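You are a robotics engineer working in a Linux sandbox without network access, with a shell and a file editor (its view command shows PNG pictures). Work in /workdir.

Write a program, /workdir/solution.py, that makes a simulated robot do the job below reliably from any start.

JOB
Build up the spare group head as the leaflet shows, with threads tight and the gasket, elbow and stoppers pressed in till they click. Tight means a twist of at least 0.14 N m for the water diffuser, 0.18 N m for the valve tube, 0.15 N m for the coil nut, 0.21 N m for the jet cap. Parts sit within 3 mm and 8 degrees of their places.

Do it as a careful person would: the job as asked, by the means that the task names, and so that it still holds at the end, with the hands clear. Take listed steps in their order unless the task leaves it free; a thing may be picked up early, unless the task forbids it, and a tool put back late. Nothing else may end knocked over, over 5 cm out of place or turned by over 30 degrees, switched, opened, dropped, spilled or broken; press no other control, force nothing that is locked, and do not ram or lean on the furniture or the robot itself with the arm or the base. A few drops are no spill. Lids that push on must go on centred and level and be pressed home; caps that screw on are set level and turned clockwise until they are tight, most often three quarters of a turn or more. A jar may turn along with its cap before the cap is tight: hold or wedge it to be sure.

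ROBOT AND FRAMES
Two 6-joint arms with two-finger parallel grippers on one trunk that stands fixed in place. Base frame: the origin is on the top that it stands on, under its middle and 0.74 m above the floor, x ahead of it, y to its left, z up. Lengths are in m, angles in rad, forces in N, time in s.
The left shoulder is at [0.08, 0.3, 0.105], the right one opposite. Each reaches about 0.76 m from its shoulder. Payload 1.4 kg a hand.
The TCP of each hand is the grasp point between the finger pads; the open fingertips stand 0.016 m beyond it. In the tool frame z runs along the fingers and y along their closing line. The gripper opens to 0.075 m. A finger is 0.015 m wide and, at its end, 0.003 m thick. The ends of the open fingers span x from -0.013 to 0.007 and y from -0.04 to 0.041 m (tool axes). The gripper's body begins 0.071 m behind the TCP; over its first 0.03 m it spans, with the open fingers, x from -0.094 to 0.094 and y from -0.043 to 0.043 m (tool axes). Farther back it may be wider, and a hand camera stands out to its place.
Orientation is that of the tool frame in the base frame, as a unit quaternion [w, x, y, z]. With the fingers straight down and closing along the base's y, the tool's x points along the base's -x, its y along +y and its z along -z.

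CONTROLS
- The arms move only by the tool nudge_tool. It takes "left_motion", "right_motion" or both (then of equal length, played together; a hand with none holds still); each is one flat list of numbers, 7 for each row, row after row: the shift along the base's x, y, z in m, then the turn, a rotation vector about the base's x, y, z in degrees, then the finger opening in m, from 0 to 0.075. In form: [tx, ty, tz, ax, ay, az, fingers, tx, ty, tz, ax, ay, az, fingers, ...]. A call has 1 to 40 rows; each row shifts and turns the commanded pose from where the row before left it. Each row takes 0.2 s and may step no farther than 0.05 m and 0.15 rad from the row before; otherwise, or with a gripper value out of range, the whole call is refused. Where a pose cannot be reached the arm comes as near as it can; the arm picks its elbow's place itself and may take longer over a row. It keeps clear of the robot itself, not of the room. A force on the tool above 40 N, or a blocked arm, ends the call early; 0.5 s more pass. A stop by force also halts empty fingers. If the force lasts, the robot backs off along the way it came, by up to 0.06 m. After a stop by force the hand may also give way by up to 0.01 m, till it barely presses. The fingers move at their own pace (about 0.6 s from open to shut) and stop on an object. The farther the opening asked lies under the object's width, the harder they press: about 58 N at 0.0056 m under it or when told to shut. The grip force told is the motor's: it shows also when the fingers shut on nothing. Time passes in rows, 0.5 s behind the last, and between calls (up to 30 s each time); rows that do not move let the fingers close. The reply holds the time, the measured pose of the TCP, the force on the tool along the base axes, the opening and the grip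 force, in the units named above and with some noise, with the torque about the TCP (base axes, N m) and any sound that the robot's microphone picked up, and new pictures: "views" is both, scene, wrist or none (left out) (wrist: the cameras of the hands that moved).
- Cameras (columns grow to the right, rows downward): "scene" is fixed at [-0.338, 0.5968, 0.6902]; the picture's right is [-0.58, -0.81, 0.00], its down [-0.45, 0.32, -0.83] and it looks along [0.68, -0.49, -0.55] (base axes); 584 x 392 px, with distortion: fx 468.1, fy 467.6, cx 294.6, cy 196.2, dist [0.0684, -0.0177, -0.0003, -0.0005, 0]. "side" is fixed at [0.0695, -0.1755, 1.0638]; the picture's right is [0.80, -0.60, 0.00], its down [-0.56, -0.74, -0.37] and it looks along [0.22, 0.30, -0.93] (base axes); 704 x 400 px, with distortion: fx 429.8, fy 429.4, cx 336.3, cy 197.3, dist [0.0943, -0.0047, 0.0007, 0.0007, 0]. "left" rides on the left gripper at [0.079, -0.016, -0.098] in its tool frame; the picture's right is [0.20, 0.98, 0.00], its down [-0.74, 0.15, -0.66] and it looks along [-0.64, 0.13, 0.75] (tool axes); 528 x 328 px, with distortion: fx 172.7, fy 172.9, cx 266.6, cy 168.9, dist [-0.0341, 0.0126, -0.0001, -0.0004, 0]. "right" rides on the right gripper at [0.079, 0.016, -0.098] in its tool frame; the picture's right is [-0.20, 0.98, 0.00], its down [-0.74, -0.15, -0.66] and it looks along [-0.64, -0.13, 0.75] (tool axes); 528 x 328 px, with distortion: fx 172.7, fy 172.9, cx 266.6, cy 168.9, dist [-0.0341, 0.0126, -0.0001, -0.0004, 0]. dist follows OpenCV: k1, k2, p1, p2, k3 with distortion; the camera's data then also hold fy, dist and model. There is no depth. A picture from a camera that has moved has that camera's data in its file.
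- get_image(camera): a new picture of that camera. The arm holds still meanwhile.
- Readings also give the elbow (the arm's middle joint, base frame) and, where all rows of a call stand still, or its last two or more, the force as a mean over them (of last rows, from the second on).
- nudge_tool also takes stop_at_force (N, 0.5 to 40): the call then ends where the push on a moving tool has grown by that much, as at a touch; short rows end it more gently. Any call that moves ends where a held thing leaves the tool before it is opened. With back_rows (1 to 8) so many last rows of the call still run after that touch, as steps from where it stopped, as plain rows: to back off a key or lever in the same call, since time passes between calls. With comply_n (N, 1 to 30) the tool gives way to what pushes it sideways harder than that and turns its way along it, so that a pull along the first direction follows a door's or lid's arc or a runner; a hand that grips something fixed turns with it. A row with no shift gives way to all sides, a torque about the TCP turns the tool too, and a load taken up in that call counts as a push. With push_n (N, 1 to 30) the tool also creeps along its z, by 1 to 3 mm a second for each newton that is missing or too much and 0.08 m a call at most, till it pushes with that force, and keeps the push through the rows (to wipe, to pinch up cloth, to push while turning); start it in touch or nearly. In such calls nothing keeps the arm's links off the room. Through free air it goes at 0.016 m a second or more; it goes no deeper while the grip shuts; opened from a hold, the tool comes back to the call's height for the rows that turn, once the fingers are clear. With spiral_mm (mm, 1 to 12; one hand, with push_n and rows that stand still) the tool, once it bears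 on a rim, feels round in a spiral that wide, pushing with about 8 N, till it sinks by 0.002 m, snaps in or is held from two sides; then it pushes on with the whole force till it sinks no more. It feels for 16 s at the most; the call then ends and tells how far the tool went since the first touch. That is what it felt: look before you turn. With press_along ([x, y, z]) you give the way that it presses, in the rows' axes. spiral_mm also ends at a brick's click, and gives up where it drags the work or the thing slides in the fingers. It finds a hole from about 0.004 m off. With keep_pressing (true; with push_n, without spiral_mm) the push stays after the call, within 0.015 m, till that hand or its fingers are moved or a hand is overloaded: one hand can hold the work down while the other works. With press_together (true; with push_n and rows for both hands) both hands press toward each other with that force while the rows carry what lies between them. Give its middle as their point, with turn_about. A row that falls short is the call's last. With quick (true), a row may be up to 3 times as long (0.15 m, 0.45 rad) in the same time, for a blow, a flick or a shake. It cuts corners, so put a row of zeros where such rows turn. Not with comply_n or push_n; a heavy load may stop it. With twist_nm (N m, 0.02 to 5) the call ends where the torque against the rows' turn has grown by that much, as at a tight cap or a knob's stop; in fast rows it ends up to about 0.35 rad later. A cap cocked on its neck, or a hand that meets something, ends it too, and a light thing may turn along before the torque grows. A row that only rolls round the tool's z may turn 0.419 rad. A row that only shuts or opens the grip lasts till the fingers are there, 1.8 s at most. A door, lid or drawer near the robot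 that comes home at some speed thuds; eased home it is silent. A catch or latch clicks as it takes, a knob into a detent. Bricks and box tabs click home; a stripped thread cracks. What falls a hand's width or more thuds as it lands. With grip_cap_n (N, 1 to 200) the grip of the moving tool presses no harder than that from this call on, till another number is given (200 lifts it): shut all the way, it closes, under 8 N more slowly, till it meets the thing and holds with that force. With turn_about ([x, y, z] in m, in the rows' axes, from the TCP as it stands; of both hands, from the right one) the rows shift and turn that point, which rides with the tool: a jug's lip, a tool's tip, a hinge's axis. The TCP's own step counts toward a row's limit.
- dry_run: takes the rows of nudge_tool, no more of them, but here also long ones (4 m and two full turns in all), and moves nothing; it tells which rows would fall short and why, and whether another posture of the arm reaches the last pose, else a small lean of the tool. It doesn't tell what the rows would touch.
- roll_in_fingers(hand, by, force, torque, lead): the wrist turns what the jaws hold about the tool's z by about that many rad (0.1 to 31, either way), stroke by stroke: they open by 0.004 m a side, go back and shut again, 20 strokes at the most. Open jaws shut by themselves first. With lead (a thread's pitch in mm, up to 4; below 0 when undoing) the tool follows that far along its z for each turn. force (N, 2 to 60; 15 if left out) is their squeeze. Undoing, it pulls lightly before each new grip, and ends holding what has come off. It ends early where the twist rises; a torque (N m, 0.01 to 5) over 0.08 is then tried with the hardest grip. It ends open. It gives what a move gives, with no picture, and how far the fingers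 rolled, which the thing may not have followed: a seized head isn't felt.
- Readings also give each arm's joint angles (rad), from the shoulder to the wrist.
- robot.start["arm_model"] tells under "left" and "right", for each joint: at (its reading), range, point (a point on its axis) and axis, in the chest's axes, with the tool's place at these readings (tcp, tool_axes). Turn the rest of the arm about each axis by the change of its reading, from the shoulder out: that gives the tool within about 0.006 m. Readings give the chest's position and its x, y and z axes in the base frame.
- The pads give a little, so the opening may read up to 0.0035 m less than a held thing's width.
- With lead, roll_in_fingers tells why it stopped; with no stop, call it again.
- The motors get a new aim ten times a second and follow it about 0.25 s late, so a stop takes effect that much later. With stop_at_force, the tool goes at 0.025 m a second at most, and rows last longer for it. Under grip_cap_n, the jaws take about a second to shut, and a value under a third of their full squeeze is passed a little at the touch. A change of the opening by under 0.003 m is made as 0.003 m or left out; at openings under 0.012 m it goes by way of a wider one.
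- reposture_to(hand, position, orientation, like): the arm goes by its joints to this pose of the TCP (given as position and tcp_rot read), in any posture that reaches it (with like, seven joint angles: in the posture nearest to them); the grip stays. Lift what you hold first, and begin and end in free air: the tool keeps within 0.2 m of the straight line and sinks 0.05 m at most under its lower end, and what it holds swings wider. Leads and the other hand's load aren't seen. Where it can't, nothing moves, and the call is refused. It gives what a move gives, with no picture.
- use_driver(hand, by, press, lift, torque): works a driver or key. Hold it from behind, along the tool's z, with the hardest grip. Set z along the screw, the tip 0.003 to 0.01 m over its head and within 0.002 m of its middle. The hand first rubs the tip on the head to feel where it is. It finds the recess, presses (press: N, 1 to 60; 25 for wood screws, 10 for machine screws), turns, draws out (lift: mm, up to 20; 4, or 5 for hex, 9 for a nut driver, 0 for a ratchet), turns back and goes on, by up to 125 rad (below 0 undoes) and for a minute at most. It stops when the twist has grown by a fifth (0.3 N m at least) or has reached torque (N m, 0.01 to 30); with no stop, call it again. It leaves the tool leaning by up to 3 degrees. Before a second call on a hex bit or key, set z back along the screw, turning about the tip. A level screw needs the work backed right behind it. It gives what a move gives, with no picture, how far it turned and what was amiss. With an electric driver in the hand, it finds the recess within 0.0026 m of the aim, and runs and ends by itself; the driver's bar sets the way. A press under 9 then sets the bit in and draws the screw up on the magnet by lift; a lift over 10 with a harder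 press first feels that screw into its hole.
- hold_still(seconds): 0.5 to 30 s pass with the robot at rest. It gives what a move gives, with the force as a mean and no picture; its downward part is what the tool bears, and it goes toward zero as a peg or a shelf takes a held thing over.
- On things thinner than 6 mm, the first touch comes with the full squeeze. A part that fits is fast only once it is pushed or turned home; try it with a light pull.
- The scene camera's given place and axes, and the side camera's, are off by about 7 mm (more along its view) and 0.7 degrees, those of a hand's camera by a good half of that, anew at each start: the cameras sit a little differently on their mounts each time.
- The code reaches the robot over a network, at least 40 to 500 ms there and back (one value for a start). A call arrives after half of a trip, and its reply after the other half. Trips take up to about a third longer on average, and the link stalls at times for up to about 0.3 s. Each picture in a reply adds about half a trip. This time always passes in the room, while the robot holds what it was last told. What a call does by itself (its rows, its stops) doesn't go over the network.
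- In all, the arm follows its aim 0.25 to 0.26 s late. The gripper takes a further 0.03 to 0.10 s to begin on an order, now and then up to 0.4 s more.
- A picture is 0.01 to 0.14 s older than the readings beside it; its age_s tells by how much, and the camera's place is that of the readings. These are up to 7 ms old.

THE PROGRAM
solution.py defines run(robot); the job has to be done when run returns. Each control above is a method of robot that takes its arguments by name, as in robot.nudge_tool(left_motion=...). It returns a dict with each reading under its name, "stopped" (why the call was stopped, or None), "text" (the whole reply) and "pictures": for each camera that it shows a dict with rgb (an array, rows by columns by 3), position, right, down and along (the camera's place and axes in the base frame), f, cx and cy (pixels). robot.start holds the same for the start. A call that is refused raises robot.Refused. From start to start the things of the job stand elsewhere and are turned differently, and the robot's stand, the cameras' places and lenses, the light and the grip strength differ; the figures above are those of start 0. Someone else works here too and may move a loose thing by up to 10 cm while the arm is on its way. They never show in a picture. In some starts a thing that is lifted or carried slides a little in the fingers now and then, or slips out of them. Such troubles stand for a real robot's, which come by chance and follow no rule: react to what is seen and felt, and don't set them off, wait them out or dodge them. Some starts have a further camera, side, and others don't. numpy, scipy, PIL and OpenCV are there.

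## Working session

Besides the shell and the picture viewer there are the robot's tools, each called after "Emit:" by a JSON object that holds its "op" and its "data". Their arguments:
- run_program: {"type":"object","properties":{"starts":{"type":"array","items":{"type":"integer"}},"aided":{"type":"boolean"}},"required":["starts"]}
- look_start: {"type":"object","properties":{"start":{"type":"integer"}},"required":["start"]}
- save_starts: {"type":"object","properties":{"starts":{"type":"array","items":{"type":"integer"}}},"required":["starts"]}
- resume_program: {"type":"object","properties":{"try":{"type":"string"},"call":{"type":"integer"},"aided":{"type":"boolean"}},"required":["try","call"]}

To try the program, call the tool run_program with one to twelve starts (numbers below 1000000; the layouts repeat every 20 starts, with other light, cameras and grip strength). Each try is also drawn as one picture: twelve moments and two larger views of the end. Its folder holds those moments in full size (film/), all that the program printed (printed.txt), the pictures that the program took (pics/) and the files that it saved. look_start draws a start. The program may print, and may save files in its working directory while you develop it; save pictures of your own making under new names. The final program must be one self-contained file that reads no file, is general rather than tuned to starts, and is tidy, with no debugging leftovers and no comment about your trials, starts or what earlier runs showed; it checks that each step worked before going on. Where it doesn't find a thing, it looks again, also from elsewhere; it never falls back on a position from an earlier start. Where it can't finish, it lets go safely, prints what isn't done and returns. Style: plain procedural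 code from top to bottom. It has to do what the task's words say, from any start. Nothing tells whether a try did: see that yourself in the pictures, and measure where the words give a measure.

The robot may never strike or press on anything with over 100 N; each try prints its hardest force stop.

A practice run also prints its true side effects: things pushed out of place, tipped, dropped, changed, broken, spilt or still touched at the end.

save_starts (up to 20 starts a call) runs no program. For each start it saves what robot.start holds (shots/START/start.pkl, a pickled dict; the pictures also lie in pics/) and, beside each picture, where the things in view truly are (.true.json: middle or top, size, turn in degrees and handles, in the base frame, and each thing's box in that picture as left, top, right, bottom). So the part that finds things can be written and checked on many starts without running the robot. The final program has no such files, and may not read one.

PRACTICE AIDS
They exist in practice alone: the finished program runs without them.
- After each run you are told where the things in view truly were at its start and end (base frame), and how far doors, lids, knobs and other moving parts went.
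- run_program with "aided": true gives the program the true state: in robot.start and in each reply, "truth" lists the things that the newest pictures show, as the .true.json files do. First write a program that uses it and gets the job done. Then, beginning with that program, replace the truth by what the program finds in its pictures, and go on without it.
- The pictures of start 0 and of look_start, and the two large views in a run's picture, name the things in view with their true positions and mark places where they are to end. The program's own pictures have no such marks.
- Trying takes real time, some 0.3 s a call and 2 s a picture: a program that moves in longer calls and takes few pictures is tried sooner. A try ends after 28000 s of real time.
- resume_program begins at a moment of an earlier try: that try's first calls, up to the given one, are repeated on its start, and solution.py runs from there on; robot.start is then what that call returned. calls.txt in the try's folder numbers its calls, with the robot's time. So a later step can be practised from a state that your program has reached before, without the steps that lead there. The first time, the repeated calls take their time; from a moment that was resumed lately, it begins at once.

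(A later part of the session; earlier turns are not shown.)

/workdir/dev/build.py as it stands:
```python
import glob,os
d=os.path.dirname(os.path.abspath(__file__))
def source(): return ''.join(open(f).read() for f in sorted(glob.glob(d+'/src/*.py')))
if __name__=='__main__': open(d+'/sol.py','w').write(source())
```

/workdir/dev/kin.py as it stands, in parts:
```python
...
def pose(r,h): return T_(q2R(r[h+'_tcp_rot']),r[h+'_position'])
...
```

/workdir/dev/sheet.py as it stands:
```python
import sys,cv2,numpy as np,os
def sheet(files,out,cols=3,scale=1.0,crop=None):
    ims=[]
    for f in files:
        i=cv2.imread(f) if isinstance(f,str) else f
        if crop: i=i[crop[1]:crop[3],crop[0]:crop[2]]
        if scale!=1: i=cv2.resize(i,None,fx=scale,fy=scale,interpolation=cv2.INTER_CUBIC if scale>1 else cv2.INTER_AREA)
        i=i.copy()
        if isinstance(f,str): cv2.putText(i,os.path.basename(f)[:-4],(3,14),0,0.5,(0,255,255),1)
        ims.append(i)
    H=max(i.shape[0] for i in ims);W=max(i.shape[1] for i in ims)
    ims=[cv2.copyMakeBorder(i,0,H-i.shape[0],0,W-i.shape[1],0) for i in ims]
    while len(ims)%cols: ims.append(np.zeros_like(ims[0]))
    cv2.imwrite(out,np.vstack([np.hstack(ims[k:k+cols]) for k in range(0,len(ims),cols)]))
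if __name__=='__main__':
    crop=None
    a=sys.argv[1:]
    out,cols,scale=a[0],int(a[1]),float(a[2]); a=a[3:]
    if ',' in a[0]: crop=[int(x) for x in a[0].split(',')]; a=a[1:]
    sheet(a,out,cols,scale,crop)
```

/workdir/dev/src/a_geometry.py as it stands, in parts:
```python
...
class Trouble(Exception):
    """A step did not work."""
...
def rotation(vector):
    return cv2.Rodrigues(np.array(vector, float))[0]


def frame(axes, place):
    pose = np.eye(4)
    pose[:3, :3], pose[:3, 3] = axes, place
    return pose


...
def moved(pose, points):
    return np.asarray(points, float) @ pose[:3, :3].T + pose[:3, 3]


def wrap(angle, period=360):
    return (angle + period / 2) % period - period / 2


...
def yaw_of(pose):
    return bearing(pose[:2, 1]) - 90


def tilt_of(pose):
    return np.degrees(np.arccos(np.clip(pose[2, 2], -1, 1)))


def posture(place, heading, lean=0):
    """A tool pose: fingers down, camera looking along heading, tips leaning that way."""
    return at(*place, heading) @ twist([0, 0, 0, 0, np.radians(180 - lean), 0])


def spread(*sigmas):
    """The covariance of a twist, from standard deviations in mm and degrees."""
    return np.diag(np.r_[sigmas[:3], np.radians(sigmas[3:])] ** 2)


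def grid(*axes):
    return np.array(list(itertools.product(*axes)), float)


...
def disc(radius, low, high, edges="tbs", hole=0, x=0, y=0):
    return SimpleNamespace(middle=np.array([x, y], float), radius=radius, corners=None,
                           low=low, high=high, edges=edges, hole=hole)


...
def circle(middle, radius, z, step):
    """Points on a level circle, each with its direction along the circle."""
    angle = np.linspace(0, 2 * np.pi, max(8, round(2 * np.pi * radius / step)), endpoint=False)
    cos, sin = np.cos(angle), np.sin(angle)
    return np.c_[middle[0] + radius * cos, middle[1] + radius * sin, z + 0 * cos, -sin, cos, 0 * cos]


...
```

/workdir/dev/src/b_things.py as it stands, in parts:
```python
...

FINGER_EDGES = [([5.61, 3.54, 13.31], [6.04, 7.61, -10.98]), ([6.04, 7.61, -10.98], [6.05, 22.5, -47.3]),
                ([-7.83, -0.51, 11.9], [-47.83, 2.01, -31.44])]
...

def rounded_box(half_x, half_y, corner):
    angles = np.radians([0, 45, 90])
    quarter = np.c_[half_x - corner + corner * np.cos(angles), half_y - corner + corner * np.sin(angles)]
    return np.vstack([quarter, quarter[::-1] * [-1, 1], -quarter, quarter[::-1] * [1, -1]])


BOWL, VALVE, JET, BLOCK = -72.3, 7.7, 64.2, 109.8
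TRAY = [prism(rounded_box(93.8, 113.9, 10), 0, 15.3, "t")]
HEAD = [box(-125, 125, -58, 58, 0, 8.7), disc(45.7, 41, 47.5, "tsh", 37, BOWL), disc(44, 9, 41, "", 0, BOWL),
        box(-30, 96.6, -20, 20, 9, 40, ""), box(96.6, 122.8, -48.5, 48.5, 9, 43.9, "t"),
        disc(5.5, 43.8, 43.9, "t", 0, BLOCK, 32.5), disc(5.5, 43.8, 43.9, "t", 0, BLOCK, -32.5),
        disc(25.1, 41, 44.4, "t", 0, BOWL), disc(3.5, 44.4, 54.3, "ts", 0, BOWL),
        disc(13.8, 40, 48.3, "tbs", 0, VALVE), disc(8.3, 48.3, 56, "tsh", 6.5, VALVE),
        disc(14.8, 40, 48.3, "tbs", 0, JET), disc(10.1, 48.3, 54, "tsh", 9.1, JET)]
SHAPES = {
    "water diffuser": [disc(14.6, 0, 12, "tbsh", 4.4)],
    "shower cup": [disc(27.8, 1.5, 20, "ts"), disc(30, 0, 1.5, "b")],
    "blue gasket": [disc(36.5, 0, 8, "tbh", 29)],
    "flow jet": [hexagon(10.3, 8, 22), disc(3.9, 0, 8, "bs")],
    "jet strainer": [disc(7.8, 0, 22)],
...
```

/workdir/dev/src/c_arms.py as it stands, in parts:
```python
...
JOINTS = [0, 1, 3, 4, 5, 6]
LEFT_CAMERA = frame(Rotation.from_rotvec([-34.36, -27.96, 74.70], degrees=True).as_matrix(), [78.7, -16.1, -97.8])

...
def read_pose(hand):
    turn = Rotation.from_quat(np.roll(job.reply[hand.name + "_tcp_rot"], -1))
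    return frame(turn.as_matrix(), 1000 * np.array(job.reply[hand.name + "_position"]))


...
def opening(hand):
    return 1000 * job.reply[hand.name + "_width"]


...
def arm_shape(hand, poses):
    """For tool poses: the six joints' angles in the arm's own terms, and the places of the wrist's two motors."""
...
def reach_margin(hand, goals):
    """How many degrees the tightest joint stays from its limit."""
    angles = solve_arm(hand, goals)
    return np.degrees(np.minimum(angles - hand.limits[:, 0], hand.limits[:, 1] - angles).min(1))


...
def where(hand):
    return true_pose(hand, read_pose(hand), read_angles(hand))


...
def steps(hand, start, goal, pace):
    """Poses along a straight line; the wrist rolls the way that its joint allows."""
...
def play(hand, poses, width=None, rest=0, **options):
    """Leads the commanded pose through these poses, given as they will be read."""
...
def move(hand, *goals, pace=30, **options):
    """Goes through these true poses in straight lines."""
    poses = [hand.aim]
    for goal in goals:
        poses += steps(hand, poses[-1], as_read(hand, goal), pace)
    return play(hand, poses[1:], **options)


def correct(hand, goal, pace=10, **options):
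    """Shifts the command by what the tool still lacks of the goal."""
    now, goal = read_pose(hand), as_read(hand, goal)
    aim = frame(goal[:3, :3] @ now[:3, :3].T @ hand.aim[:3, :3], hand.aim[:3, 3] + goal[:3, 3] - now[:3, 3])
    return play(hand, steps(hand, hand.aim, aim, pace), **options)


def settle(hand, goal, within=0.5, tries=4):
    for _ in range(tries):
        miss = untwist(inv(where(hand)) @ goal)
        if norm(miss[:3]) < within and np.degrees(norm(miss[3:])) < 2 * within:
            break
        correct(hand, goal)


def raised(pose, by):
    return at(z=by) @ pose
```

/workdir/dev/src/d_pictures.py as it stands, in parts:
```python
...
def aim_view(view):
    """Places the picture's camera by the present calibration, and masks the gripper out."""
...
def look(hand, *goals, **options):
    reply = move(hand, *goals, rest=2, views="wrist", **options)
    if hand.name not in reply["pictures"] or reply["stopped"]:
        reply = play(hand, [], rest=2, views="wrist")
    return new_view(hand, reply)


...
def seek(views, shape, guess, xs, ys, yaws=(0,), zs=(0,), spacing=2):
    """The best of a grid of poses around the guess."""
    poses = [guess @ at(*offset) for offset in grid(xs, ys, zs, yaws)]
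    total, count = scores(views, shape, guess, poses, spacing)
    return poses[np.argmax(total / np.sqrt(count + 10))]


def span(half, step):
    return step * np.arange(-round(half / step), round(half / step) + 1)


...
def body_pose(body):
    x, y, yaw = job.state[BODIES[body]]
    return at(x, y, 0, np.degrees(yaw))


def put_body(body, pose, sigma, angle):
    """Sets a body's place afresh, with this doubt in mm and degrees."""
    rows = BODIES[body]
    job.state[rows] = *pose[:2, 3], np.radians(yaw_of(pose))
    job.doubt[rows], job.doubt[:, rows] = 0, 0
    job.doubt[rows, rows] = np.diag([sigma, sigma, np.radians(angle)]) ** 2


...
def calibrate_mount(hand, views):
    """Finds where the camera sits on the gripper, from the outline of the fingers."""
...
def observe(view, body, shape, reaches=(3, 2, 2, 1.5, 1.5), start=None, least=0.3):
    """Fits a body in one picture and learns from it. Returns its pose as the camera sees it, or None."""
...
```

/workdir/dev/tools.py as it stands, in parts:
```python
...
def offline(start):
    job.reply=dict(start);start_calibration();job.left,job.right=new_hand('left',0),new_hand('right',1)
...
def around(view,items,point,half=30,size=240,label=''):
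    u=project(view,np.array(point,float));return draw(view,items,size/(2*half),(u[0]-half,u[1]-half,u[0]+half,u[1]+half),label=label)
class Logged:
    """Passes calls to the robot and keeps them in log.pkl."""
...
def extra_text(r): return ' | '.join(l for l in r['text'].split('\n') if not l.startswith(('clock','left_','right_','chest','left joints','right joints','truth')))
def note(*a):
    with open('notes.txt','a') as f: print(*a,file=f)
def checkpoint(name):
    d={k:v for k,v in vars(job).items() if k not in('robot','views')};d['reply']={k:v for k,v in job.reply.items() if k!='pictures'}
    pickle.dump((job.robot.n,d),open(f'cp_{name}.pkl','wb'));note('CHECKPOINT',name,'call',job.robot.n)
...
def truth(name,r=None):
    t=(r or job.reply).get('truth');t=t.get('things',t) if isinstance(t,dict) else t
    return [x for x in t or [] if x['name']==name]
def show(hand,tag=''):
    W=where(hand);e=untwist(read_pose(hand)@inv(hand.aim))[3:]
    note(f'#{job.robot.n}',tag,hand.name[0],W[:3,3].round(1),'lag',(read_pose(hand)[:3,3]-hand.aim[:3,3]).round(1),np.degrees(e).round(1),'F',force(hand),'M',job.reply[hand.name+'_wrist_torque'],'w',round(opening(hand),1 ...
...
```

View /tmp/a.png

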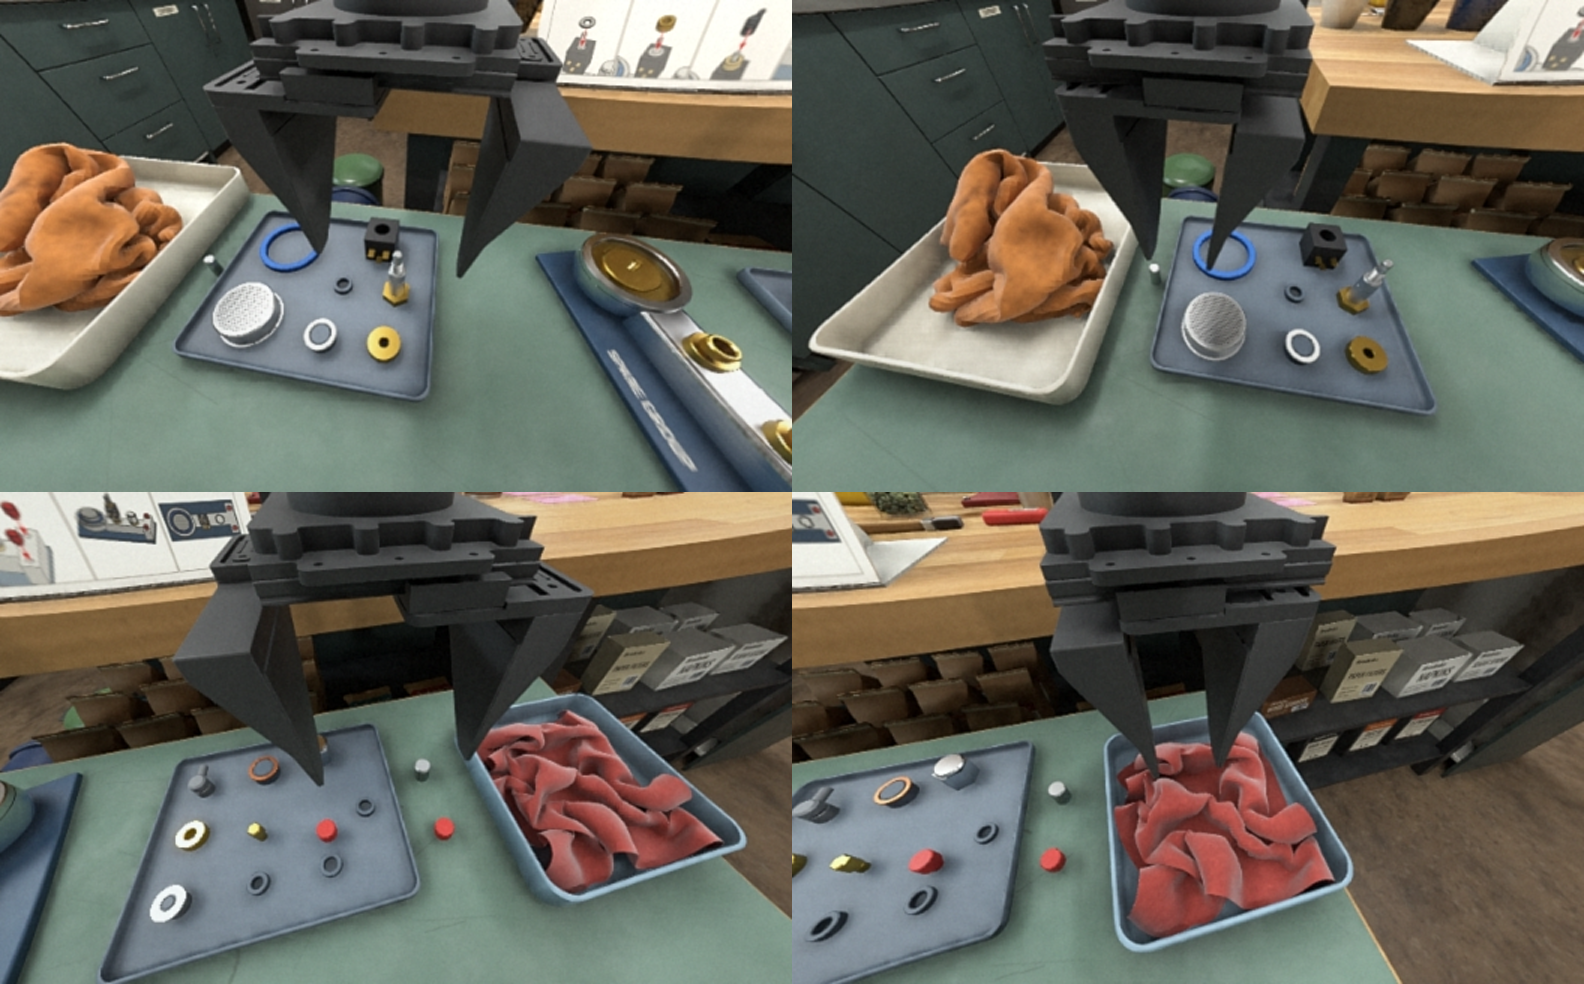

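```bash
cd /workdir/dev/src; python3 - <<'E'
import re
s=open('b_things.py').read()
a=s.index('FINGER_EDGES');b=s.index('def rounded_box')
s=s[:a]+'''FINGER_EDGES = [([6.81, 3.54, 8.71], [7.24, 7.61, -15.58]), ([7.24, 7.61, -15.58], [7.25, 22.5, -51.9]),
                ([-6.63, -0.51, 7.3], [-46.63, 2.01, -36.04])]
FINGER_HULLS = [[[7, 0, 10], [7, 3.3, 10], [0, 0, 15], [-7, -0.5, 7.4], [-7, 3, 7.4], [7, 7.6, -16], [7, 0, -16]],
                [[7, 0, -16], [7, 7.6, -16], [-7, -0.5, 7.4], [-7, 3, 7.4], [7, 27, -62], [7, 28, -75], [7, 0, -75],
                 [-47, 1, -36], [-89, 2, -67], [-59, 24, -67]]]
GRIPPER_HULL = grid([-93, 9], [-62, 62], [-65, -145])
TIP = 16


'''+s[b:]
open('b_things.py','w').write(s)
s=open('c_arms.py').read()
s=s.replace('[78.7, -16.1, -97.8]','[79.9, -16.1, -102.4]')
open('c_arms.py','w').write(s)
E
cat > e_room.py <<'E'

# ---------------------------------------------------------------- the room
# Obstacles are kept as a map of heights. job.ground holds the furniture; the head, the trays and the parts are
# drawn on it, and the map is widened by three margins: for the fingertips, the fingers and the rest of the hand.

CELL, CORNER, CELLS = 2, np.array([-200, -800]), (800, 420)
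MARGINS = np.array([2, 5, 11])


def cells(points):
    return (np.asarray(points)[..., :2] - CORNER) / CELL


def rim_points(solid):
    corners = circle(solid.middle, solid.radius, 0, 5)[:, :2] if solid.corners is None else solid.corners
    return np.array([[*corner, z] for corner in corners for z in (solid.low, solid.high)])


def map_room(*without):
    """Draws the map afresh, without these parts."""
    heights = np.zeros(CELLS, "f4")
    for body in ("left tray", "right tray"):
        rim = np.round(cells(moved(body_pose(body), rim_points(TRAY[0])[::2]))).astype("i4")
        cv2.fillConvexPoly(heights, rim, FLOOR)
        cv2.polylines(heights, [rim], True, TRAY[0].high, 2)
    things = [(HEAD, body_pose("head")), (ROBOT, at())]
    things += [(SHAPES[part.name], part.pose) for part in job.parts + job.stands
               if part.pose is not None and not any(part is other for other in without)]
    solids = [moved(pose, rim_points(solid)) for shape, pose in things for solid in shape]
    for points in sorted(solids, key=lambda points: points[:, 2].max()):
        cv2.fillConvexPoly(heights, cv2.convexHull(np.round(cells(points)).astype("i4")), points[:, 2].max())
    heights = np.maximum(heights, job.ground)
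    job.heights = np.array([cv2.dilate(heights, cv2.getStructuringElement(cv2.MORPH_ELLIPSE, (size, size)))
                            for size in 2 * (MARGINS // CELL) + 1]) + (MARGINS[:, None, None] - 2)


def hand_points(hand, width):
    """Points all over the hand, in the tool's frame, each with the number of its margin."""
    points = []
    for z in (16, 12, 8, 2, -4, -12, -20, -30, -40, -50, -62):
        front, back = np.interp(z, [-66, -36, 7, 16], [-92, -47, -8, -4]), np.interp(z, [9, 16], [7, 4])
        thick = np.interp(z, [-62, -16, 16], [27, 7.6, 3.3])
        points += [[x, side * (width / 2 + y), z, z < -4] for side in (1, -1)
                   for x in np.linspace(front, back, 2 + int(back - front) // 16)
                   for y in (0, np.interp(x, [front, max(front + 1, -8)], [3 + max(0, -z - 40), thick]))]
    body = grid(np.linspace(-94, 10, 6), np.linspace(-1, 1, 5) * max(43, width / 2 + 28), [-68, -104], [2])
    camera = grid([60, 80, 100], np.array([-23, 0, 23]) - 16 * hand.side, [-88, -128], [2])
    return np.vstack([points, body, camera])


def clearance(hand, poses, width, least_margin=0, load=None):
    """How high the hand, the wrist and the load stay above the map in each of these poses."""
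    points = hand_points(hand, width)
    if load is not None:
        points = np.vstack([points, np.c_[load, np.zeros(len(load))]])
    motors = (arm_shape(hand, poses)[1][:, :, None] + 38 * np.vstack([np.eye(3)[:2], -np.eye(3)]))
    places = np.hstack([points[:, :3] @ np.swapaxes(poses[:, :3, :3], 1, 2) + poses[:, None, :3, 3],
                        motors.reshape(len(poses), -1, 3)])
    margin = np.r_[np.maximum(points[:, 3], least_margin), [2] * 10].astype(int)
    index = np.clip(cells(places) + 0.5, 0, np.array(CELLS[::-1]) - 1).astype(int)
    return (places[..., 2] - job.heights[margin, index[..., 1], index[..., 0]]).min(1)


def load_points(hand):
    if hand.held is not None:
        return moved(hand.held.grip, np.vstack([rim_points(solid) for solid in SHAPES[hand.held.name]]))


def polar(hand, radius, swing, z, lean):
    return posture([*hand.base + radius * rotation([0, 0, np.radians(swing)])[:2, 0], z], swing, lean)


def route(hand, goal, width):
    """The shortest way to the goal that keeps well clear of everything, over two stops at the most."""
    start, load = where(hand), load_points(hand)
    stops = [raised(end, by) for end in (start, goal) for by in (25, 50, 80, 120)]
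    stops += [polar(hand, radius, hand.side * swing, z, lean) for swing in range(-80, 61, 20)
              for radius, z, lean in ((200, 130, 0), (280, 120, 10), (360, 110, 15), (440, 110, 20), (520, 110, 30),
                                      (240, 190, 20), (320, 180, 25), (400, 180, 25), (480, 170, 30))]
    stops = [start, goal] + [stop for stop in stops if reach_margin(hand, stop)[0] > 2]
    room = clearance(hand, np.array(stops), width, 2, load)
    known = {}

    def passable(first, second):
        if first != second and (first, second) not in known:
            poses = np.array(steps(hand, stops[first], stops[second], 8))
            ends = [room[end] if end < 2 else 0 for end in (first, second)]
            near = [norm(poses[:, :2, 3] - stops[end][:2, 3], axis=1) < 6 for end in (first, second)]
            least = np.minimum(0, np.minimum(ends[0] * near[0], ends[1] * near[1]) - 3 * (near[0] | near[1]))
            known[first, second] = (reach_margin(hand, poses).min() > 0.5
                                    and (clearance(hand, poses, width, 2, load) >= least).all())
        return first == second or known[first, second]

    places = np.array([[*stop[:3, 3], *60 * stop[:2, 0]] for stop in stops])
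    apart = norm(places[:, None] - places, axis=2) + 30 * (1 - np.eye(len(stops)))
    for pair in np.argsort(apart[0][:, None] + apart + apart[1], axis=None):
        first, second = divmod(pair, len(stops))
        if passable(0, first) and passable(second, 1) and passable(first, second):
            return [stops[stop] for stop in dict.fromkeys([first, second, 1]) if stop]
    raise Trouble("no clear way for the %s arm" % hand.name)


def travel(hand, goal, width=None, **options):
    map_room(hand.held)
    widest = opening(hand) if width is None else max(width, opening(hand))
    stops = route(hand, goal, widest)
    return move(hand, *[stop for stop in stops[:-1] for _ in range(2)], goal, width=width, **options)


def strain(hand, poses, width, rise):
    """How awkward each tool pose is, with the way down to it from this height; inf where it is impossible."""
    cost = np.zeros(len(poses))
    for height in np.linspace(0, rise, 2 + int(rise / 20)):
        lifted = at(z=height) @ poses
        margin, room = reach_margin(hand, lifted), clearance(hand, lifted, width)
        spare = clearance(hand, at(z=8) @ lifted, width + 6, 1)
        cost = np.maximum(cost, np.where((margin > 1.5) & (room > 0), 0, np.inf)
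                          + np.maximum(7 - margin, 0) + np.clip(5 - spare, 0, 20) / 3)
    angles = np.degrees(arm_shape(hand, poses)[0])
    return cost + np.abs(angles[:, 4]) / 15 + (angles[:, 5] / 60) ** 2

E
python3 - <<'E'
s=open('/workdir/dev/src/b_things.py').read()
s=s.replace('''TRAY = [''','''FLOOR = 6
ROBOT = [disc(55, 0, 500, "", 0, 10), disc(48, 0, 160, "", 0, 60, 300), disc(48, 0, 160, "", 0, 60, -300)]
TRAY = [''')
open('/workdir/dev/src/b_things.py','w').write(s)
E
python3 - <<'E'
import pickle,numpy as np,json,glob
st=pickle.load(open('/workdir/shots/0/start.pkl','rb'))
print(np.degrees(st['arm_model']['left']['range']).round(), st['text'][:300])
r=[x for x in (lambda f:[pickle.load(f) for _ in range(5)])(open('/workdir/runs/007_start0/log.pkl','rb'))]
print(r[2][3].keys(), r[2][3].get('truth'))
E
```

```text
[[-148.  173.]
 [ -88.  118.]
 [   0.    0.]
 [   2.  175.]
 [ -88.   88.]
 [   2.  178.]
 [-118.  118.]] clock: 0.0
left_position: [0.397, 0.2973, 0.1288]
left_tcp_rot: [-0.005, 0.0, 1.0, 0.001]
left_wrist_force: [0.0, -0.4, 0.0]
left_wrist_torque: [-0.02, 0.02, 0.0]
left_width: 0.075
left_grasp_force: 0.1
left_joint angles: [0.007, 0.44, 0.0, 1.272, 1.44, 1.573, 0.007]
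left_elbow: [0.1928, 0.2989, 0.3
dict_keys(['stopped', 'text', 'clock', 'left_position', 'left_tcp_rot', 'left_wrist_force', 'left_mean force', 'left_wrist_torque', 'left_width', 'left_grasp_force', 'left_joint angles', 'left_elbow', 'right_position', 'right_tcp_rot', 'right_wrist_force', 'right_mean force', 'right_wrist_torque', 'right_width', 'right_grasp_force', 'right_joint angles', 'right_elbow', "left joints allow a turn about the tool's z of", 'chest position', 'chest axes', 'truth', 'pictures']) [{'name': 'spare group head', 'centre': [0.276, 0.053, 0.028], 'size': [0.25, 0.116, 0.056], 'yaw': -164.0, 'tilt': 0, 'foot_top_z': [0.0, 0.056]}, {'name': 'shower cup', 'centre': [0.253, 0.437, 0.016], 'size': [0.06, 0.06, 0.02], 'yaw': -90.0, 'tilt': 0, 'foot_top_z': [0.006, 0.026]}, {'name': 'valve seal', 'centre': [0.243, 0.36, 0.02], 'size': [0.028, 0.028, 0.003], 'yaw': -90.0, 'tilt': 0, 'foot_top_z': [0.018, 0.021]}, {'name': 'valve plunger', 'centre': [0.298, 0.504, 0.014], 'size': [0.011, 0.011, 0.028], 'yaw': 43.0, 'tilt': 0, 'foot_top_z': [0.0, 0.028]}, {'name': 'solenoid coil', 'centre': [0.354, 0.325, 0.024], 'size': [0.034, 0.046, 0.036], 'yaw': -90.0, 'tilt': 0, 'foot_top_z': [0.006, 0.042]}, {'name': 'coil washer', 'centre': [0.246, -0.117, 0.019], 'size': [0.024, 0.024, 0.002], 'yaw': -90.0, 'tilt': 0, 'foot_top_z': [0.018, 0.02]}, {'name': 'flow jet', 'centre': [0.286, -0.18, 0.017], 'size': [0.012, 0.012, 0.022], 'yaw': 25.0, 'tilt': 0, 'foot_top_z': [0.006, 0.028]}, {'name': 'jet strainer', 'centre': [0.315, -0.344, 0.011], 'size': [0.016, 0.016, 0.022], 'yaw': 28.0, 'tilt': 0, 'foot_top_z': [0.0, 0.022]}, {'name': 'copper ring', 'centre': [0.356, -0.18, 0.019], 'size': [0.03, 0.03, 0.002], 'yaw': -90.0, 'tilt': 0, 'foot_top_z': [0.018, 0.02]}, {'name':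 'water diffuser', 'centre': [0.246, 0.303, 0.012], 'size': [0.03, 0.03, 0.012], 'yaw': -90.0, 'tilt': 0, 'foot_top_z': [0.006, 0.018]}, {'name': 'blue gasket', 'centre': [0.343, 0.433, 0.01], 'size': [0.073, 0.073, 0.008], 'yaw': -90.0, 'tilt': 0, 'foot_top_z': [0.006, 0.015]}, {'name': 'valve tube', 'centre': [0.301, 0.3, 0.041], 'size': [0.027, 0.027, 0.069], 'yaw': -90.0, 'tilt': 0, 'foot_top_z': [0.006, 0.075]}, {'name': 'coil nut', 'centre': [0.301, -0.117, 0.011], 'size': [0.025, 0.025, 0.01], 'yaw': -90.0, 'tilt': 0, 'foot_top_z': [0.006, 0.016]}, {'name': 'drain elbow', 'centre': [0.358, -0.117, 0.017], 'size': [0.017, 0.03, 0.021], 'yaw': -90.0, 'tilt': 0, 'foot_top_z': [0.006, 0.027]}, {'name': 'jet cap', 'centre': [0.365, -0.236, 0.019], 'size': [0.029, 0.033, 0.026], 'yaw': 144.0, 'tilt': 0, 'foot_top_z': [0.006, 0.032]}, {'name': 'red stopper', 'centre': [0.272, -0.241, 0.016], 'size': [0.017, 0.017, 0.02], 'yaw': -131.0, 'tilt': 0, 'foot_top_z': [0.006, 0.026]}]
```

```bash
cd /workdir/dev/src; cat >> b_things.py <<'E'


def step(x, y, z, entry, width, hold, depth, turn=None, squeeze=15, keyed=False, torque=0, click=False):
    """How a part goes on. It ends with its foot at x, y, z on the head and first meets its seat at the height entry.
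    The fingers take it where it is width wide, hold above its foot and depth behind their tips, at any heading or at
    multiples of turn."""
    return SimpleNamespace(seat=at(x, y, z), entry=entry, width=width, hold=hold, depth=depth, turn=turn,
                           squeeze=squeeze, keyed=keyed, torque=torque, click=click)


LEAFLET = [
    ("water diffuser", step(BOWL, 0, 44.4, 54.5, 29.2, 7, 5.5, torque=0.14)),
    ("shower cup", step(BOWL, 0, 44.4, 56.5, 55.6, 12, 7, squeeze=8)),
    ("blue gasket", step(BOWL, 0, 44.4, 64.5, 73, 4.5, 3.5, squeeze=5, click=True)),
    ("flow jet", step(JET, 0, 40, 54, 10.3, 18.5, 4, turn=60)),
    ("jet strainer", step(JET, 0, 46, 62, 15.6, 17, 5)),
    ("copper ring", step(JET, 0, 48.3, 68, 29.8, 1, 3.5, squeeze=10)),
    ("jet cap", step(JET, 0, 50.3, 68, 29, 13, 9, turn=60, torque=0.21)),
    ("valve seal", step(VALVE, 0, 48.3, 56, 28.2, 1.5, 3.5, squeeze=8)),
    ("valve plunger", step(VALVE, 0, 44, 56, 10.8, 23, 6)),
    ("valve tube", step(VALVE, 0, 51, 72, 16, 26, 10, torque=0.18)),
    ("solenoid coil", step(VALVE, 0, 62, 120, 35, 29, 8, turn=90, squeeze=20, keyed=True)),
    ("coil washer", step(VALVE, 0, 98, 120, 23.8, 1, 3.5, squeeze=10)),
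    ("coil nut", step(VALVE, 0, 100, 120, 24.2, 6, 4.5, torque=0.15)),
    ("drain elbow", step(VALVE, 0, 110, 120, 16.6, 13, 8, turn=180, keyed=True, click=True)),
    ("red stopper", step(BLOCK, 32.5, 37, 44, 16.8, 15, 6, click=True)),
    ("red stopper", step(BLOCK, -32.5, 37, 44, 16.8, 15, 6, click=True))]
E
cat > g_handling.py <<'E'

# ---------------------------------------------------------------- handling

def grips(how, lean):
    """The tool's poses, in the part's frame, in which it may hold the part."""
    headings = np.arange(0, 360, 10)
    if how.turn:
        headings = np.arange(0, 360, how.turn) + (90 if how.turn != 90 else 0)
    return np.array([posture([0, 0, how.hold], heading, lean) @ at(z=how.depth - TIP) for heading in headings])


def plan_carry(hand, part, how, seat, rise):
    """The least awkward way for this hand to take the part to the seat: its cost, the grip and the seat's pose."""
    best, width = (np.inf, None, None), min(75, how.width + 9)
    yaws = [0] if how.keyed else np.arange(0, 360, 10)
    for lean in (0, 5, 10, 15, 20, 25, 30, 35, 40, -10, -20):
        holds = grips(how, lean)
        pick = strain(hand, part.pose @ holds, width, 30) + abs(lean) / 4
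        for index in range(len(holds)) if how.keyed else [pick.argmin()]:
            seats = np.array([seat @ at(yaw=yaw) for yaw in yaws])
            cost = pick[index] + strain(hand, at(z=2) @ seats @ holds[index], min(75, how.width + 5), rise)
            if cost.min() < best[0]:
                best = cost.min(), holds[index], seats[cost.argmin()]
    return best


def others(*without):
    return [(SHAPES[part.name], part.pose) for part in job.parts
            if part.pose is not None and not any(part is other for other in without)]


def refit(views, part, sigma):
    """Lays a part that stands at a known height on the pictures."""
    shape, turns = SHAPES[part.name], any(solid.corners is not None for solid in SHAPES[part.name])
    guess = seek(views, shape, part.pose, span(2 * sigma, 0.8), span(2 * sigma, 0.8))
    return fit(views, shape, part.pose, spread(sigma, sigma, 0.5, 0.3, 0.3, 5 if turns else 0.01), start=guess)


def pick_up(hand, part, how, hold):
    width = min(75, how.width + 12)
    travel(hand, raised(part.pose @ hold, 40), width)
    for height, sigma in ((40, 3), (SHAPES[part.name][0].high * 0 + 14, 1.5)):
        settle(hand, raised(part.pose @ hold, height), 1)
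        view = look(hand)
        found = refit([view], part, sigma)
        DEBUG(view, part, found, 'pick')
        part.pose = at(*found.pose[:2, 3], part.pose[2, 3], yaw_of(found.pose))
    settle(hand, raised(part.pose @ hold, 14), 0.6)
    correct(hand, part.pose @ hold, 5)
    settle(hand, part.pose @ hold, 0.7)
    view = look(hand)
    found = refit([view], part, 0.7)
    DEBUG(view, part, found, 'low')
    part.grip = inv(view.tool) @ found.pose
    play(hand, [], 0, rest=6, grip_cap_n=how.squeeze)
    show(hand, 'gripped')
    hand.held = part
    move(hand, raised(where(hand), 35), pace=10)
    see_load(hand, look(hand))


def see_load(hand, view):
    part = hand.held
    guess = part.grip.copy()
    guess[1, 3] = 0
    found = fit([view], SHAPES[part.name], view.tool @ guess, spread(1, 1, 0.5, 1, 1, 1))
    DEBUG(view, part, found, 'held')
    part.grip = inv(view.tool) @ found.pose
    note('  grip', part.grip[:3, 3], 'was', guess[:3, 3])


def built():
    return HEAD


def line_up(hand, seat):
    """Brings the held part over its seat, which is given in the head's frame. Returns the tool's goal."""
    for _ in range(2):
        view = look(hand)
        view.blockers = [(SHAPES[hand.held.name], view.tool @ hand.held.grip)] + others(hand.held)
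        head = observe(view, "head", HEAD, least=0.2)
        note('  head', None if head is None else (head[:3, 3] - body_pose('head')[:3, 3]))
        view.blockers = []
        see_load(hand, view)
        goal = head @ seat @ inv(hand.held.grip)
        note('  miss', goal[:3, 3] - where(hand)[:3, 3])
        settle(hand, goal, 0.4)
    return goal


def lower(hand, goal, stage=4):
    """Goes down to the goal by stages. Returns how far above it the tool was stopped."""
    while True:
        gap = where(hand)[2, 3] - goal[2, 3]
        if gap < 0.7:
            return gap
        correct(hand, raised(goal, max(gap - stage, 0)), 2)
        show(hand, 'lower')
        if where(hand)[2, 3] - goal[2, 3] > gap - 0.3 and read_pose(hand)[2, 3] - hand.aim[2, 3] > 5:
            return gap

E
cat >> ../tools.py <<'E'
DBG=[]
def DEBUG(view,part,found,tag):
    t=truth(part.name);P=found.pose;c=moved(P,[0,0,max(s.high for s in SHAPES[part.name])/2])
    if t: t=min(t,key=lambda t:norm(1000*np.array(t['centre'])-c))
    note(f'  {tag} {part.name} match {found.match:.2f} n {found.count:.0f} at',c.round(1),'yaw %.0f tilt %.1f'%(yaw_of(P),tilt_of(P)),'truth',(t['centre'],t['yaw'],t['tilt']) if t else None)
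    half=max(s.radius for s in SHAPES[part.name])*1.5+18
    DBG.append(around(view,[(SHAPES[part.name],P)],c,half,260,f'{job.robot.n} {tag} {found.match:.2f}'))
def flush(cols=6):
    if DBG: sheet(DBG,'dbg.png',cols)
def true_local(name,r=None):
    H=truth('spare group head',r) or [job.true_head];job.true_head=H=H[0];H=at(1000*H['centre'][0],1000*H['centre'][1],0,H['yaw'])
    return [(moved(inv(H),1000*np.array(t['centre'])).round(1)[:2].tolist(),t['foot_top_z'],round(wrap(t['yaw']-yaw_of(H))),t['tilt']) for t in truth(name,r)]
def true_parts(things):
    out=[]
    for t in things:
        if t['name'] in SHAPES:
            P=at(1000*t['centre'][0],1000*t['centre'][1],1000*t['foot_top_z'][0],t['yaw'])
            P=P@at(y={'solenoid coil':5,'drain elbow':-6.5}.get(t['name'],0));out.append(SimpleNamespace(name=t['name'],pose=P))
    return out
def part_named(name,k=0): return [p for p in job.parts if p.name==name][k]
E
cat > /workdir/solution.py <<'E'
import sys; sys.path.insert(0,'/workdir/dev')
from tools import *
def run(robot):
    job.robot=Logged(robot);offline(robot.start);L,R=job.left,job.right
    views={};T={}
    for h in(L,R):
        s=h.side;views[h.name]=[]
        for g,w in((posture([250,s*300,150],0),75),(posture([240,s*460,150],0),30),(posture([240,s*140,150],0),75),(posture([230,s*150,140],-s*60),30),(posture([180,s*60,130],s*20),75),(posture([300,s*120,110],-s*110,0),75),(posture([230,s*100,100],-s*40,25),75)):
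            views[h.name].append(look(h,g,width=w));T.update({(t['name'],tuple(t['centre'])):t for t in job.reply['truth']})
        move(h,posture([200,s*200,150],0),polar(h,240,s*45,170,10))
        calibrate_mount(h,views[h.name])
    put_body('head',at(276,53,0,-164),1,.5);put_body('left tray',at(300,375),2,.5);put_body('right tray',at(301,-195),2,.5)
    for h in(L,R):
        for v in views[h.name][2:]:
            aim_view(v);g=seek([v],HEAD,body_pose('head'),span(12,1.5),span(12,1.5),span(3,1.5),spacing=5)
            f=observe(v,'head',HEAD,(5,4,3,3,2,2,1.5,1.5),g,.15)
        for v in views[h.name][:3]:
            f=observe(v,h.name+' tray',TRAY,(5,4,3,2,2,1.5),None,.15)
        note(h.name,f is not None,job.state[h.errors]*np.r_[[57.3]*6,1,1,1,1])
    job.parts=true_parts(T.values());job.stands=[]
    job.ground=np.zeros(CELLS,'f4');job.ground[:,int((425+200)/2):]=400;job.ground[int((520+800)/2):]=100;job.ground[:int((800-380)/2)]=100
    checkpoint('cal')
    h=L
    for lean in(30,-25):
        g=posture([230,200,26],0 if lean<0 else -45,lean);travel(h,raised(g,25),0);move(h,g,pace=8)
        for k in range(6):
            play(h,[raised(h.aim,-3)]);show(h,f'touch {lean}')
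        move(h,raised(g,30))
    try:
        name,how=LEAFLET[0];part=part_named(name);map_room(part)
        cost,hold,seat=plan_carry(L,part,how,body_pose('head')@how.seat,how.entry-how.seat[2,3]+10);note(cost,hold,seat)
        pick_up(L,part,how,hold);checkpoint('held')
        local=inv(body_pose('head'))@seat;up=how.entry-how.seat[2,3]+3
        travel(L,raised(seat,up+15)@inv(part.grip));move(L,raised(seat,up)@inv(part.grip),pace=8)
        goal=line_up(L,raised(local,up));note(true_local(name));checkpoint('over')
        note('gap',lower(L,raised(goal,-up-3)));v=look(L);see_load(L,v);note(true_local(name));checkpoint('down')
    finally: flush()
E
```

```text
(no output)
```

Emit:
{"op": "run_program", "data": {"starts": [0], "aided": true}}

```text
start 0: the program ran to its end; ended at 114 s after 68 calls; force stops 0; side effects: group base is still touched; picture: runs/011_start0/film.png
truly, at the start (base frame, m): spare group head middle [0.276, 0.053, 0.028], turned -164.0 degrees; shower cup middle [0.253, 0.437, 0.016], turned -90.0 degrees; valve seal middle [0.243, 0.36, 0.02], turned -90.0 degrees; valve plunger middle [0.298, 0.504, 0.014], turned 43.0 degrees; solenoid coil middle [0.354, 0.325, 0.024], turned -90.0 degrees; coil washer middle [0.246, -0.117, 0.019], turned -90.0 degrees; flow jet middle [0.286, -0.18, 0.017], turned 25.0 degrees; jet strainer middle [0.315, -0.344, 0.011], turned 28.0 degrees; copper ring middle [0.356, -0.18, 0.019], turned -90.0 degrees; water diffuser middle [0.246, 0.303, 0.012], turned -90.0 degrees; blue gasket middle [0.343, 0.433, 0.01], turned -90.0 degrees; valve tube middle [0.301, 0.3, 0.041], turned -90.0 degrees; coil nut middle [0.301, -0.117, 0.011], turned -90.0 degrees;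 drain elbow middle [0.358, -0.117, 0.017], turned -90.0 degrees; jet cap middle [0.365, -0.236, 0.019], turned 144.0 degrees; red stopper middle [0.272, -0.241, 0.016], turned -131.0 degrees
truly, at the end (base frame, m): spare group head middle [0.276, 0.053, 0.028], turned -164.0 degrees; shower cup middle [0.253, 0.437, 0.016], turned -90.0 degrees; valve seal middle [0.243, 0.36, 0.02], turned -90.0 degrees; valve plunger middle [0.298, 0.504, 0.014], turned 43.0 degrees; solenoid coil middle [0.354, 0.325, 0.024], turned -90.0 degrees; coil washer middle [0.246, -0.117, 0.019], turned -90.0 degrees; flow jet middle [0.286, -0.18, 0.017], turned 25.0 degrees; jet strainer middle [0.315, -0.344, 0.011], turned 28.0 degrees; copper ring middle [0.356, -0.18, 0.019], turned -90.0 degrees; water diffuser middle [0.246, 0.305, 0.012], turned -90.0 degrees; blue gasket middle [0.343, 0.433, 0.01], turned -90.0 degrees; valve tube middle [0.301, 0.3, 0.041], turned -90.0 degrees; coil nut middle [0.301, -0.117, 0.011], turned -90.0 degrees; drain elbow middle [0.358, -0.117, 0.017], turned -90.0 degrees; jet cap middle [0.365, -0.236, 0.019], turned 144.0 degrees; red stopper middle [0.272, -0.241, 0.016], turned -131.0 degrees
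```

```bash
cd /workdir/runs; d=$(ls -d 0*|tail -1); cat $d/printed.txt; cut -c1-200 $d/notes.txt
```

```text
left True [ 0.55  0.51  0.29 -1.07  0.46 -2.06 -1.49 -0.09  0.03 -2.11]
right True [-0.92  0.23  0.6  -0.85 -0.47  1.17 -1.45 -0.89  0.17 -2.56]
CHECKPOINT cal call 16
  #17 nudge_tool: left hand out of reach, approached as far as the arm can: row 19 (row 19: the arm would meet the robot's body; short by 0.03 m and 0.0 rad)
  #18 nudge_tool: left hand out of reach, approached as far as the arm can: row 1 (row 1: the arm would meet the robot's body; short by 0.008 m and 0.0 rad)
  #19 nudge_tool: left hand out of reach, approached as far as the arm can: row 1 (row 1: the arm would meet the robot's body; short by 0.003 m and 0.0 rad)
#19 touch 30 l [233.8 198.5  84.2] lag [0. 0. 0.] [0. 0. 0.] F [ 0.7  0.2 -0.6] M [0.04, 0.01, 0.02] w 0.0 44.9
#20 touch 30 l [233.8 198.5  84.1] lag [0.  0.  2.9] [0. 0. 0.] F [ 1.4 -0.7 -0.7] M [0.03, 0.03, 0.03] w 0.0 44.4
  #21 nudge_tool: left hand out of reach, approached as far as the arm can: row 1 (row 1: the arm would meet the robot's body; short by 0.003 m and 0.0 rad)
#21 touch 30 l [233.8 198.6  84.1] lag [0. 0. 0.] [0. 0. 0.] F [ 0.5  0.  -1.1] M [0.02, -0.02, 0.04] w 0.0 44.6
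  #22 nudge_tool: left hand out of reach, approached as far as the arm can: row 1 (row 1: the arm would meet the robot's body; short by 0.004 m and 0.0 rad)
#22 touch 30 l [233.8 198.6  84.1] lag [0. 0. 0.] [-0. -0. -0.] F [-0.4 -0.4  1.2] M [-0.03, 0.0, 0.01] w 0.0 44.7
  #23 nudge_tool: left hand out of reach, approached as far as the arm can: row 1 (row 1: the arm would meet the robot's body; short by 0.003 m and 0.0 rad)
#23 touch 30 l [233.8 198.6  84.1] lag [0. 0. 0.] [-0. -0. -0.] F [ 0.5 -0.6  0. ] M [0.03, 0.0, 0.01] w 0.0 44.2
  #24 nudge_tool: left hand out of reach, approached as far as the arm can: row 1 (row 1: the arm would meet the robot's body; short by 0.003 m and 0.0 rad)
#24 touch 30 l [233.8 198.6  84. ] lag [0. 0. 0.] [-0. -0. -0.] F [ 0.6 -0.6  0.4] M [-0.04, 0.02, 0.03] w 0.0 44.1
  #25 nudge_tool: left hand out of reach, approached as far as the arm can: row 1 (row 1: the arm would meet the robot's body; short by 0.029 m and 0.0 rad)
#28 touch -25 l [230.2 201.5  25. ] lag [0.2 1.5 1.9] [-0.5 -0.5 -0.2] F [-0.4  0.   0. ] M [0.01, -0.04, 0.03] w 0.0 44.3
#29 touch -25 l [229.9 201.9  21.9] lag [-0.1  1.8  1.8] [-0.5 -0.5 -0.2] F [-0.3 -0.4 -0.8] M [0.05, 0.0, 0.0] w 0.0 44.3
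#30 touch -25 l [230.3 201.6  18.4] lag [0.4 1.5 1.3] [-0.5 -0.5 -0.2] F [-0.9  0.2  0.8] M [0.02, 0.03, 0.01] w 0.0 44.6
#31 touch -25 l [230.  202.2  17.5] lag [0.1 2.1 3.4] [-0.5 -0.5 -0.2] F [ 2.1 -1.   3.7] M [0.02, -0.01, 0.01] w 0.0 44.3
#32 touch -25 l [229.9 201.9  17.5] lag [0.  1.8 6.4] [-0.5 -0.5 -0.2] F [ 1.8 -0.5  4.8] M [0.0, -0.01, -0.03] w 0.0 44.5
#33 touch -25 l [230.1 202.   17.3] lag [0.2 1.9 9.2] [-0.6 -0.5 -0.1] F [2.4 1.7 7.5] M [0.02, -0.02, 0.02] w 0.0 44.5
0.7005991325015686 [[-0.  -1.   0.  -0. ]
 [-1.   0.   0.  -0. ]
 [-0.   0.  -1.  17.5]
 [ 0.   0.   0.   1. ]] [[ -1.    -0.07   0.   346.55]
 [  0.07  -1.     0.    73.64]
 [  0.     0.     1.    44.4 ]
 [  0.     0.     0.     1.  ]]
  pick water diffuser match 0.52 n 89 at [247.  304.9  11.9] yaw -90 tilt 0.1 truth ([0.246, 0.303, 0.012], -90.0, 0)
  pick water diffuser match 0.56 n 100 at [246.9 305.5  11.8] yaw -90 tilt 0.1 truth ([0.246, 0.303, 0.012], -90.0, 0)
  low water diffuser match 0.51 n 109 at [247.2 305.1  12. ] yaw -90 tilt 0.1 truth ([0.246, 0.303, 0.012], -90.0, 0)
#52 gripped l [247.  305.8  22.9] lag [-0.8  1.4 -0.9] [-0.4 -0.1 -0.3] F [ 0.6 -0.7 -0.8] M [-0.01, 0.01, 0.03] w 29.4 14.8
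  #53 nudge_tool: stopped in row 4 (left hand): the held thing left the tool; the commanded pose is now the measured one
  held water diffuser match 0.02 n 79 at [244.9 308.4  45. ] yaw -90 tilt 0.3 truth ([0.246, 0.305, 0.012], -90.0, 0)
  grip [ 0.13  0.18 16.94] was [-0.3   0.   16.89]
CHECKPOINT held call 54
  head [-0.51 -0.14  0.82]
  held water diffuser match -0.04 n 79 at [346.8  74.2  65.8] yaw -183 tilt 0.3 truth ([0.246, 0.305, 0.012], -90.0, 0)
  grip [-0.54 -0.25 16.82] was [ 0.13  0.   16.94]
  miss [-0.2  -0.73 -1.88]
  head [-0.57  0.03  0.91]
  held water diffuser match -0.06 n 79 at [346.7  73.   63.7] yaw -184 tilt 0.2 truth ([0.246, 0.305, 0.012], -90.0, 0)
  grip [-0.98  0.06 16.7 ] was [-0.54  0.   16.82]
  miss [-0.13  0.59  0.18]
[([-40.6, -250.5], [0.006, 0.018], 74, 0)]
CHECKPOINT over call 64
#65 lower l [346.8  75.4  70.3] lag [0.  1.2 0.3] [-0.1 -0.2  0.1] F [ 0.3 -0.8  0.7] M [-0.07, 0.0, 0.02] w 0.0 44.7
#66 lower l [346.2  75.4  68.5] lag [-0.4  2.   2.5] [ 0.2 -0.2  0.1] F [-0.6 -0.2  0.6] M [-0.05, 0.0, -0.01] w 0.0 44.4
#67 lower l [345.9  75.1  68.3] lag [-1.1  2.4  6.3] [ 0.3 -0.2  0.1] F [-1.4  0.2  3. ] M [0.0, -0.01, 0.0] w 0.0 44.8
gap 10.006640246597534
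  held water diffuser match -0.06 n 79 at [345.9  74.6  57.5] yaw -184 tilt 0.3 truth ([0.246, 0.305, 0.012], -90.0, 0)
  grip [-0.78 -0.23 16.78] was [-0.98  0.   16.7 ]
[([-40.6, -250.5], [0.006, 0.018], 74, 0)]
CHECKPOINT down call 68
```

View /workdir/runs/011_start0/dbg.png

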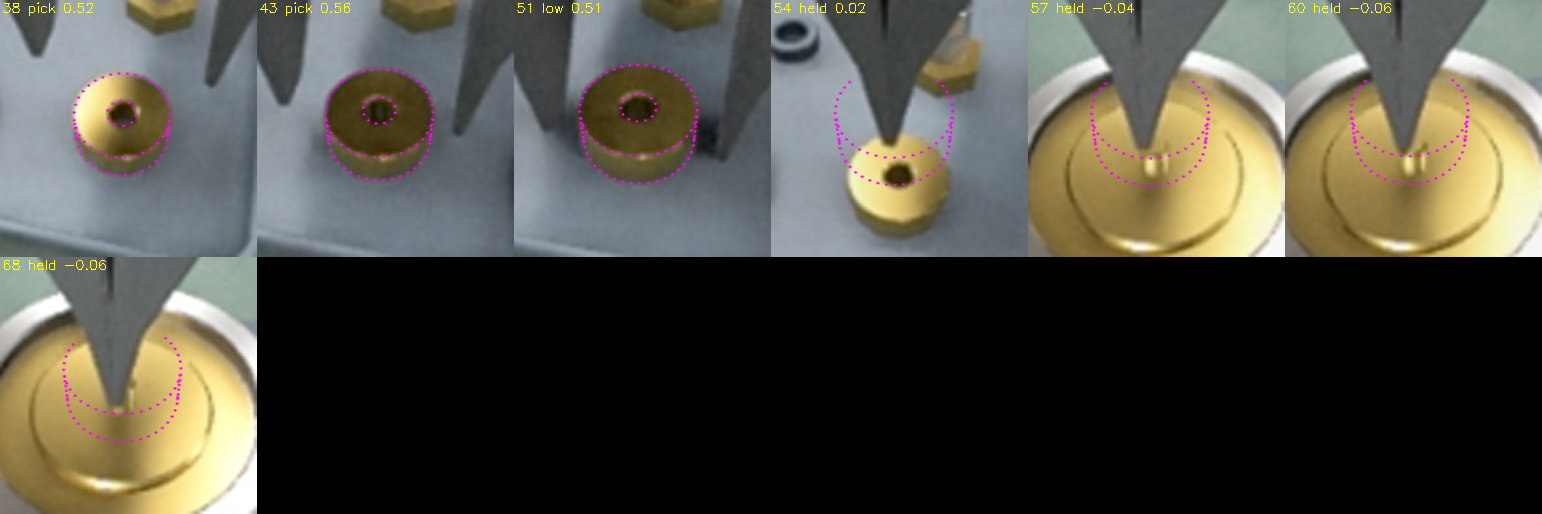

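```bash
cd /workdir/dev; python3 - <<'E'
from tools import *
L=load('../runs/011_start0/log.pkl')
for n,name,kw,r in L[50:55]:
    print(n,name,{k:(v if 'motion' not in k else np.array(v).reshape(-1,7).sum(0)*1000) for k,v in kw.items()},r['clock'],r['left_position'],r['left_width'],r['left_grasp_force'],extra_text(r),[t for t in r.get('truth',[]) if 'diff' in t['name']])
E
```

```text
50 nudge_tool {'views': 'none', 'left_motion': array([   0.19,    0.98,    1.72,   -0.17, -422.15,  251.02,   41.2 ])} 90.0 [0.2465, 0.3036, 0.024] 0.0412 0.0  [{'name': 'water diffuser', 'centre': [0.246, 0.303, 0.012], 'size': [0.03, 0.03, 0.012], 'yaw': -90.0, 'tilt': 0, 'foot_top_z': [0.006, 0.018]}]
51 nudge_tool {'views': 'wrist', 'left_motion': array([ 0. ,  0. ,  0. ,  0. , -0. ,  0. , 82.4])} 91.0 [0.2465, 0.3036, 0.024] 0.0412 0.2  [{'name': 'water diffuser', 'centre': [0.246, 0.303, 0.012], 'size': [0.03, 0.03, 0.012], 'yaw': -90.0, 'tilt': 0, 'foot_top_z': [0.006, 0.018]}]
52 nudge_tool {'views': 'none', 'left_motion': array([ 0.,  0.,  0.,  0., -0.,  0.,  0.]), 'grip_cap_n': 15} 93.7 [0.2466, 0.3041, 0.024] 0.0294 14.8  [{'name': 'water diffuser', 'centre': [0.246, 0.304, 0.012], 'size': [0.03, 0.03, 0.012], 'yaw': -90.0, 'tilt': 0, 'foot_top_z': [0.006, 0.018]}]
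53 nudge_tool {'views': 'none', 'left_motion': array([  -1.29,    1.36,   34.16, -444.57,  -71.72, -282.77,    0.  ])} 96.5 [0.244, 0.3064, 0.0572] 0.0 44.3 stopped in row 4 (left hand): the held thing left the tool; the commanded pose is now the measured one [{'name': 'water diffuser', 'centre': [0.246, 0.305, 0.012], 'size': [0.03, 0.03, 0.012], 'yaw': -90.0, 'tilt': 0, 'foot_top_z': [0.006, 0.018]}]
54 nudge_tool {'views': 'wrist', 'left_motion': array([ 0.,  0.,  0., -0., -0., -0.,  0.])} 97.5 [0.2441, 0.3065, 0.0571] 0.0 44.7  [{'name': 'water diffuser', 'centre': [0.246, 0.305, 0.012], 'size': [0.03, 0.03, 0.012], 'yaw': -90.0, 'tilt': 0, 'foot_top_z': [0.006, 0.018]}]
```

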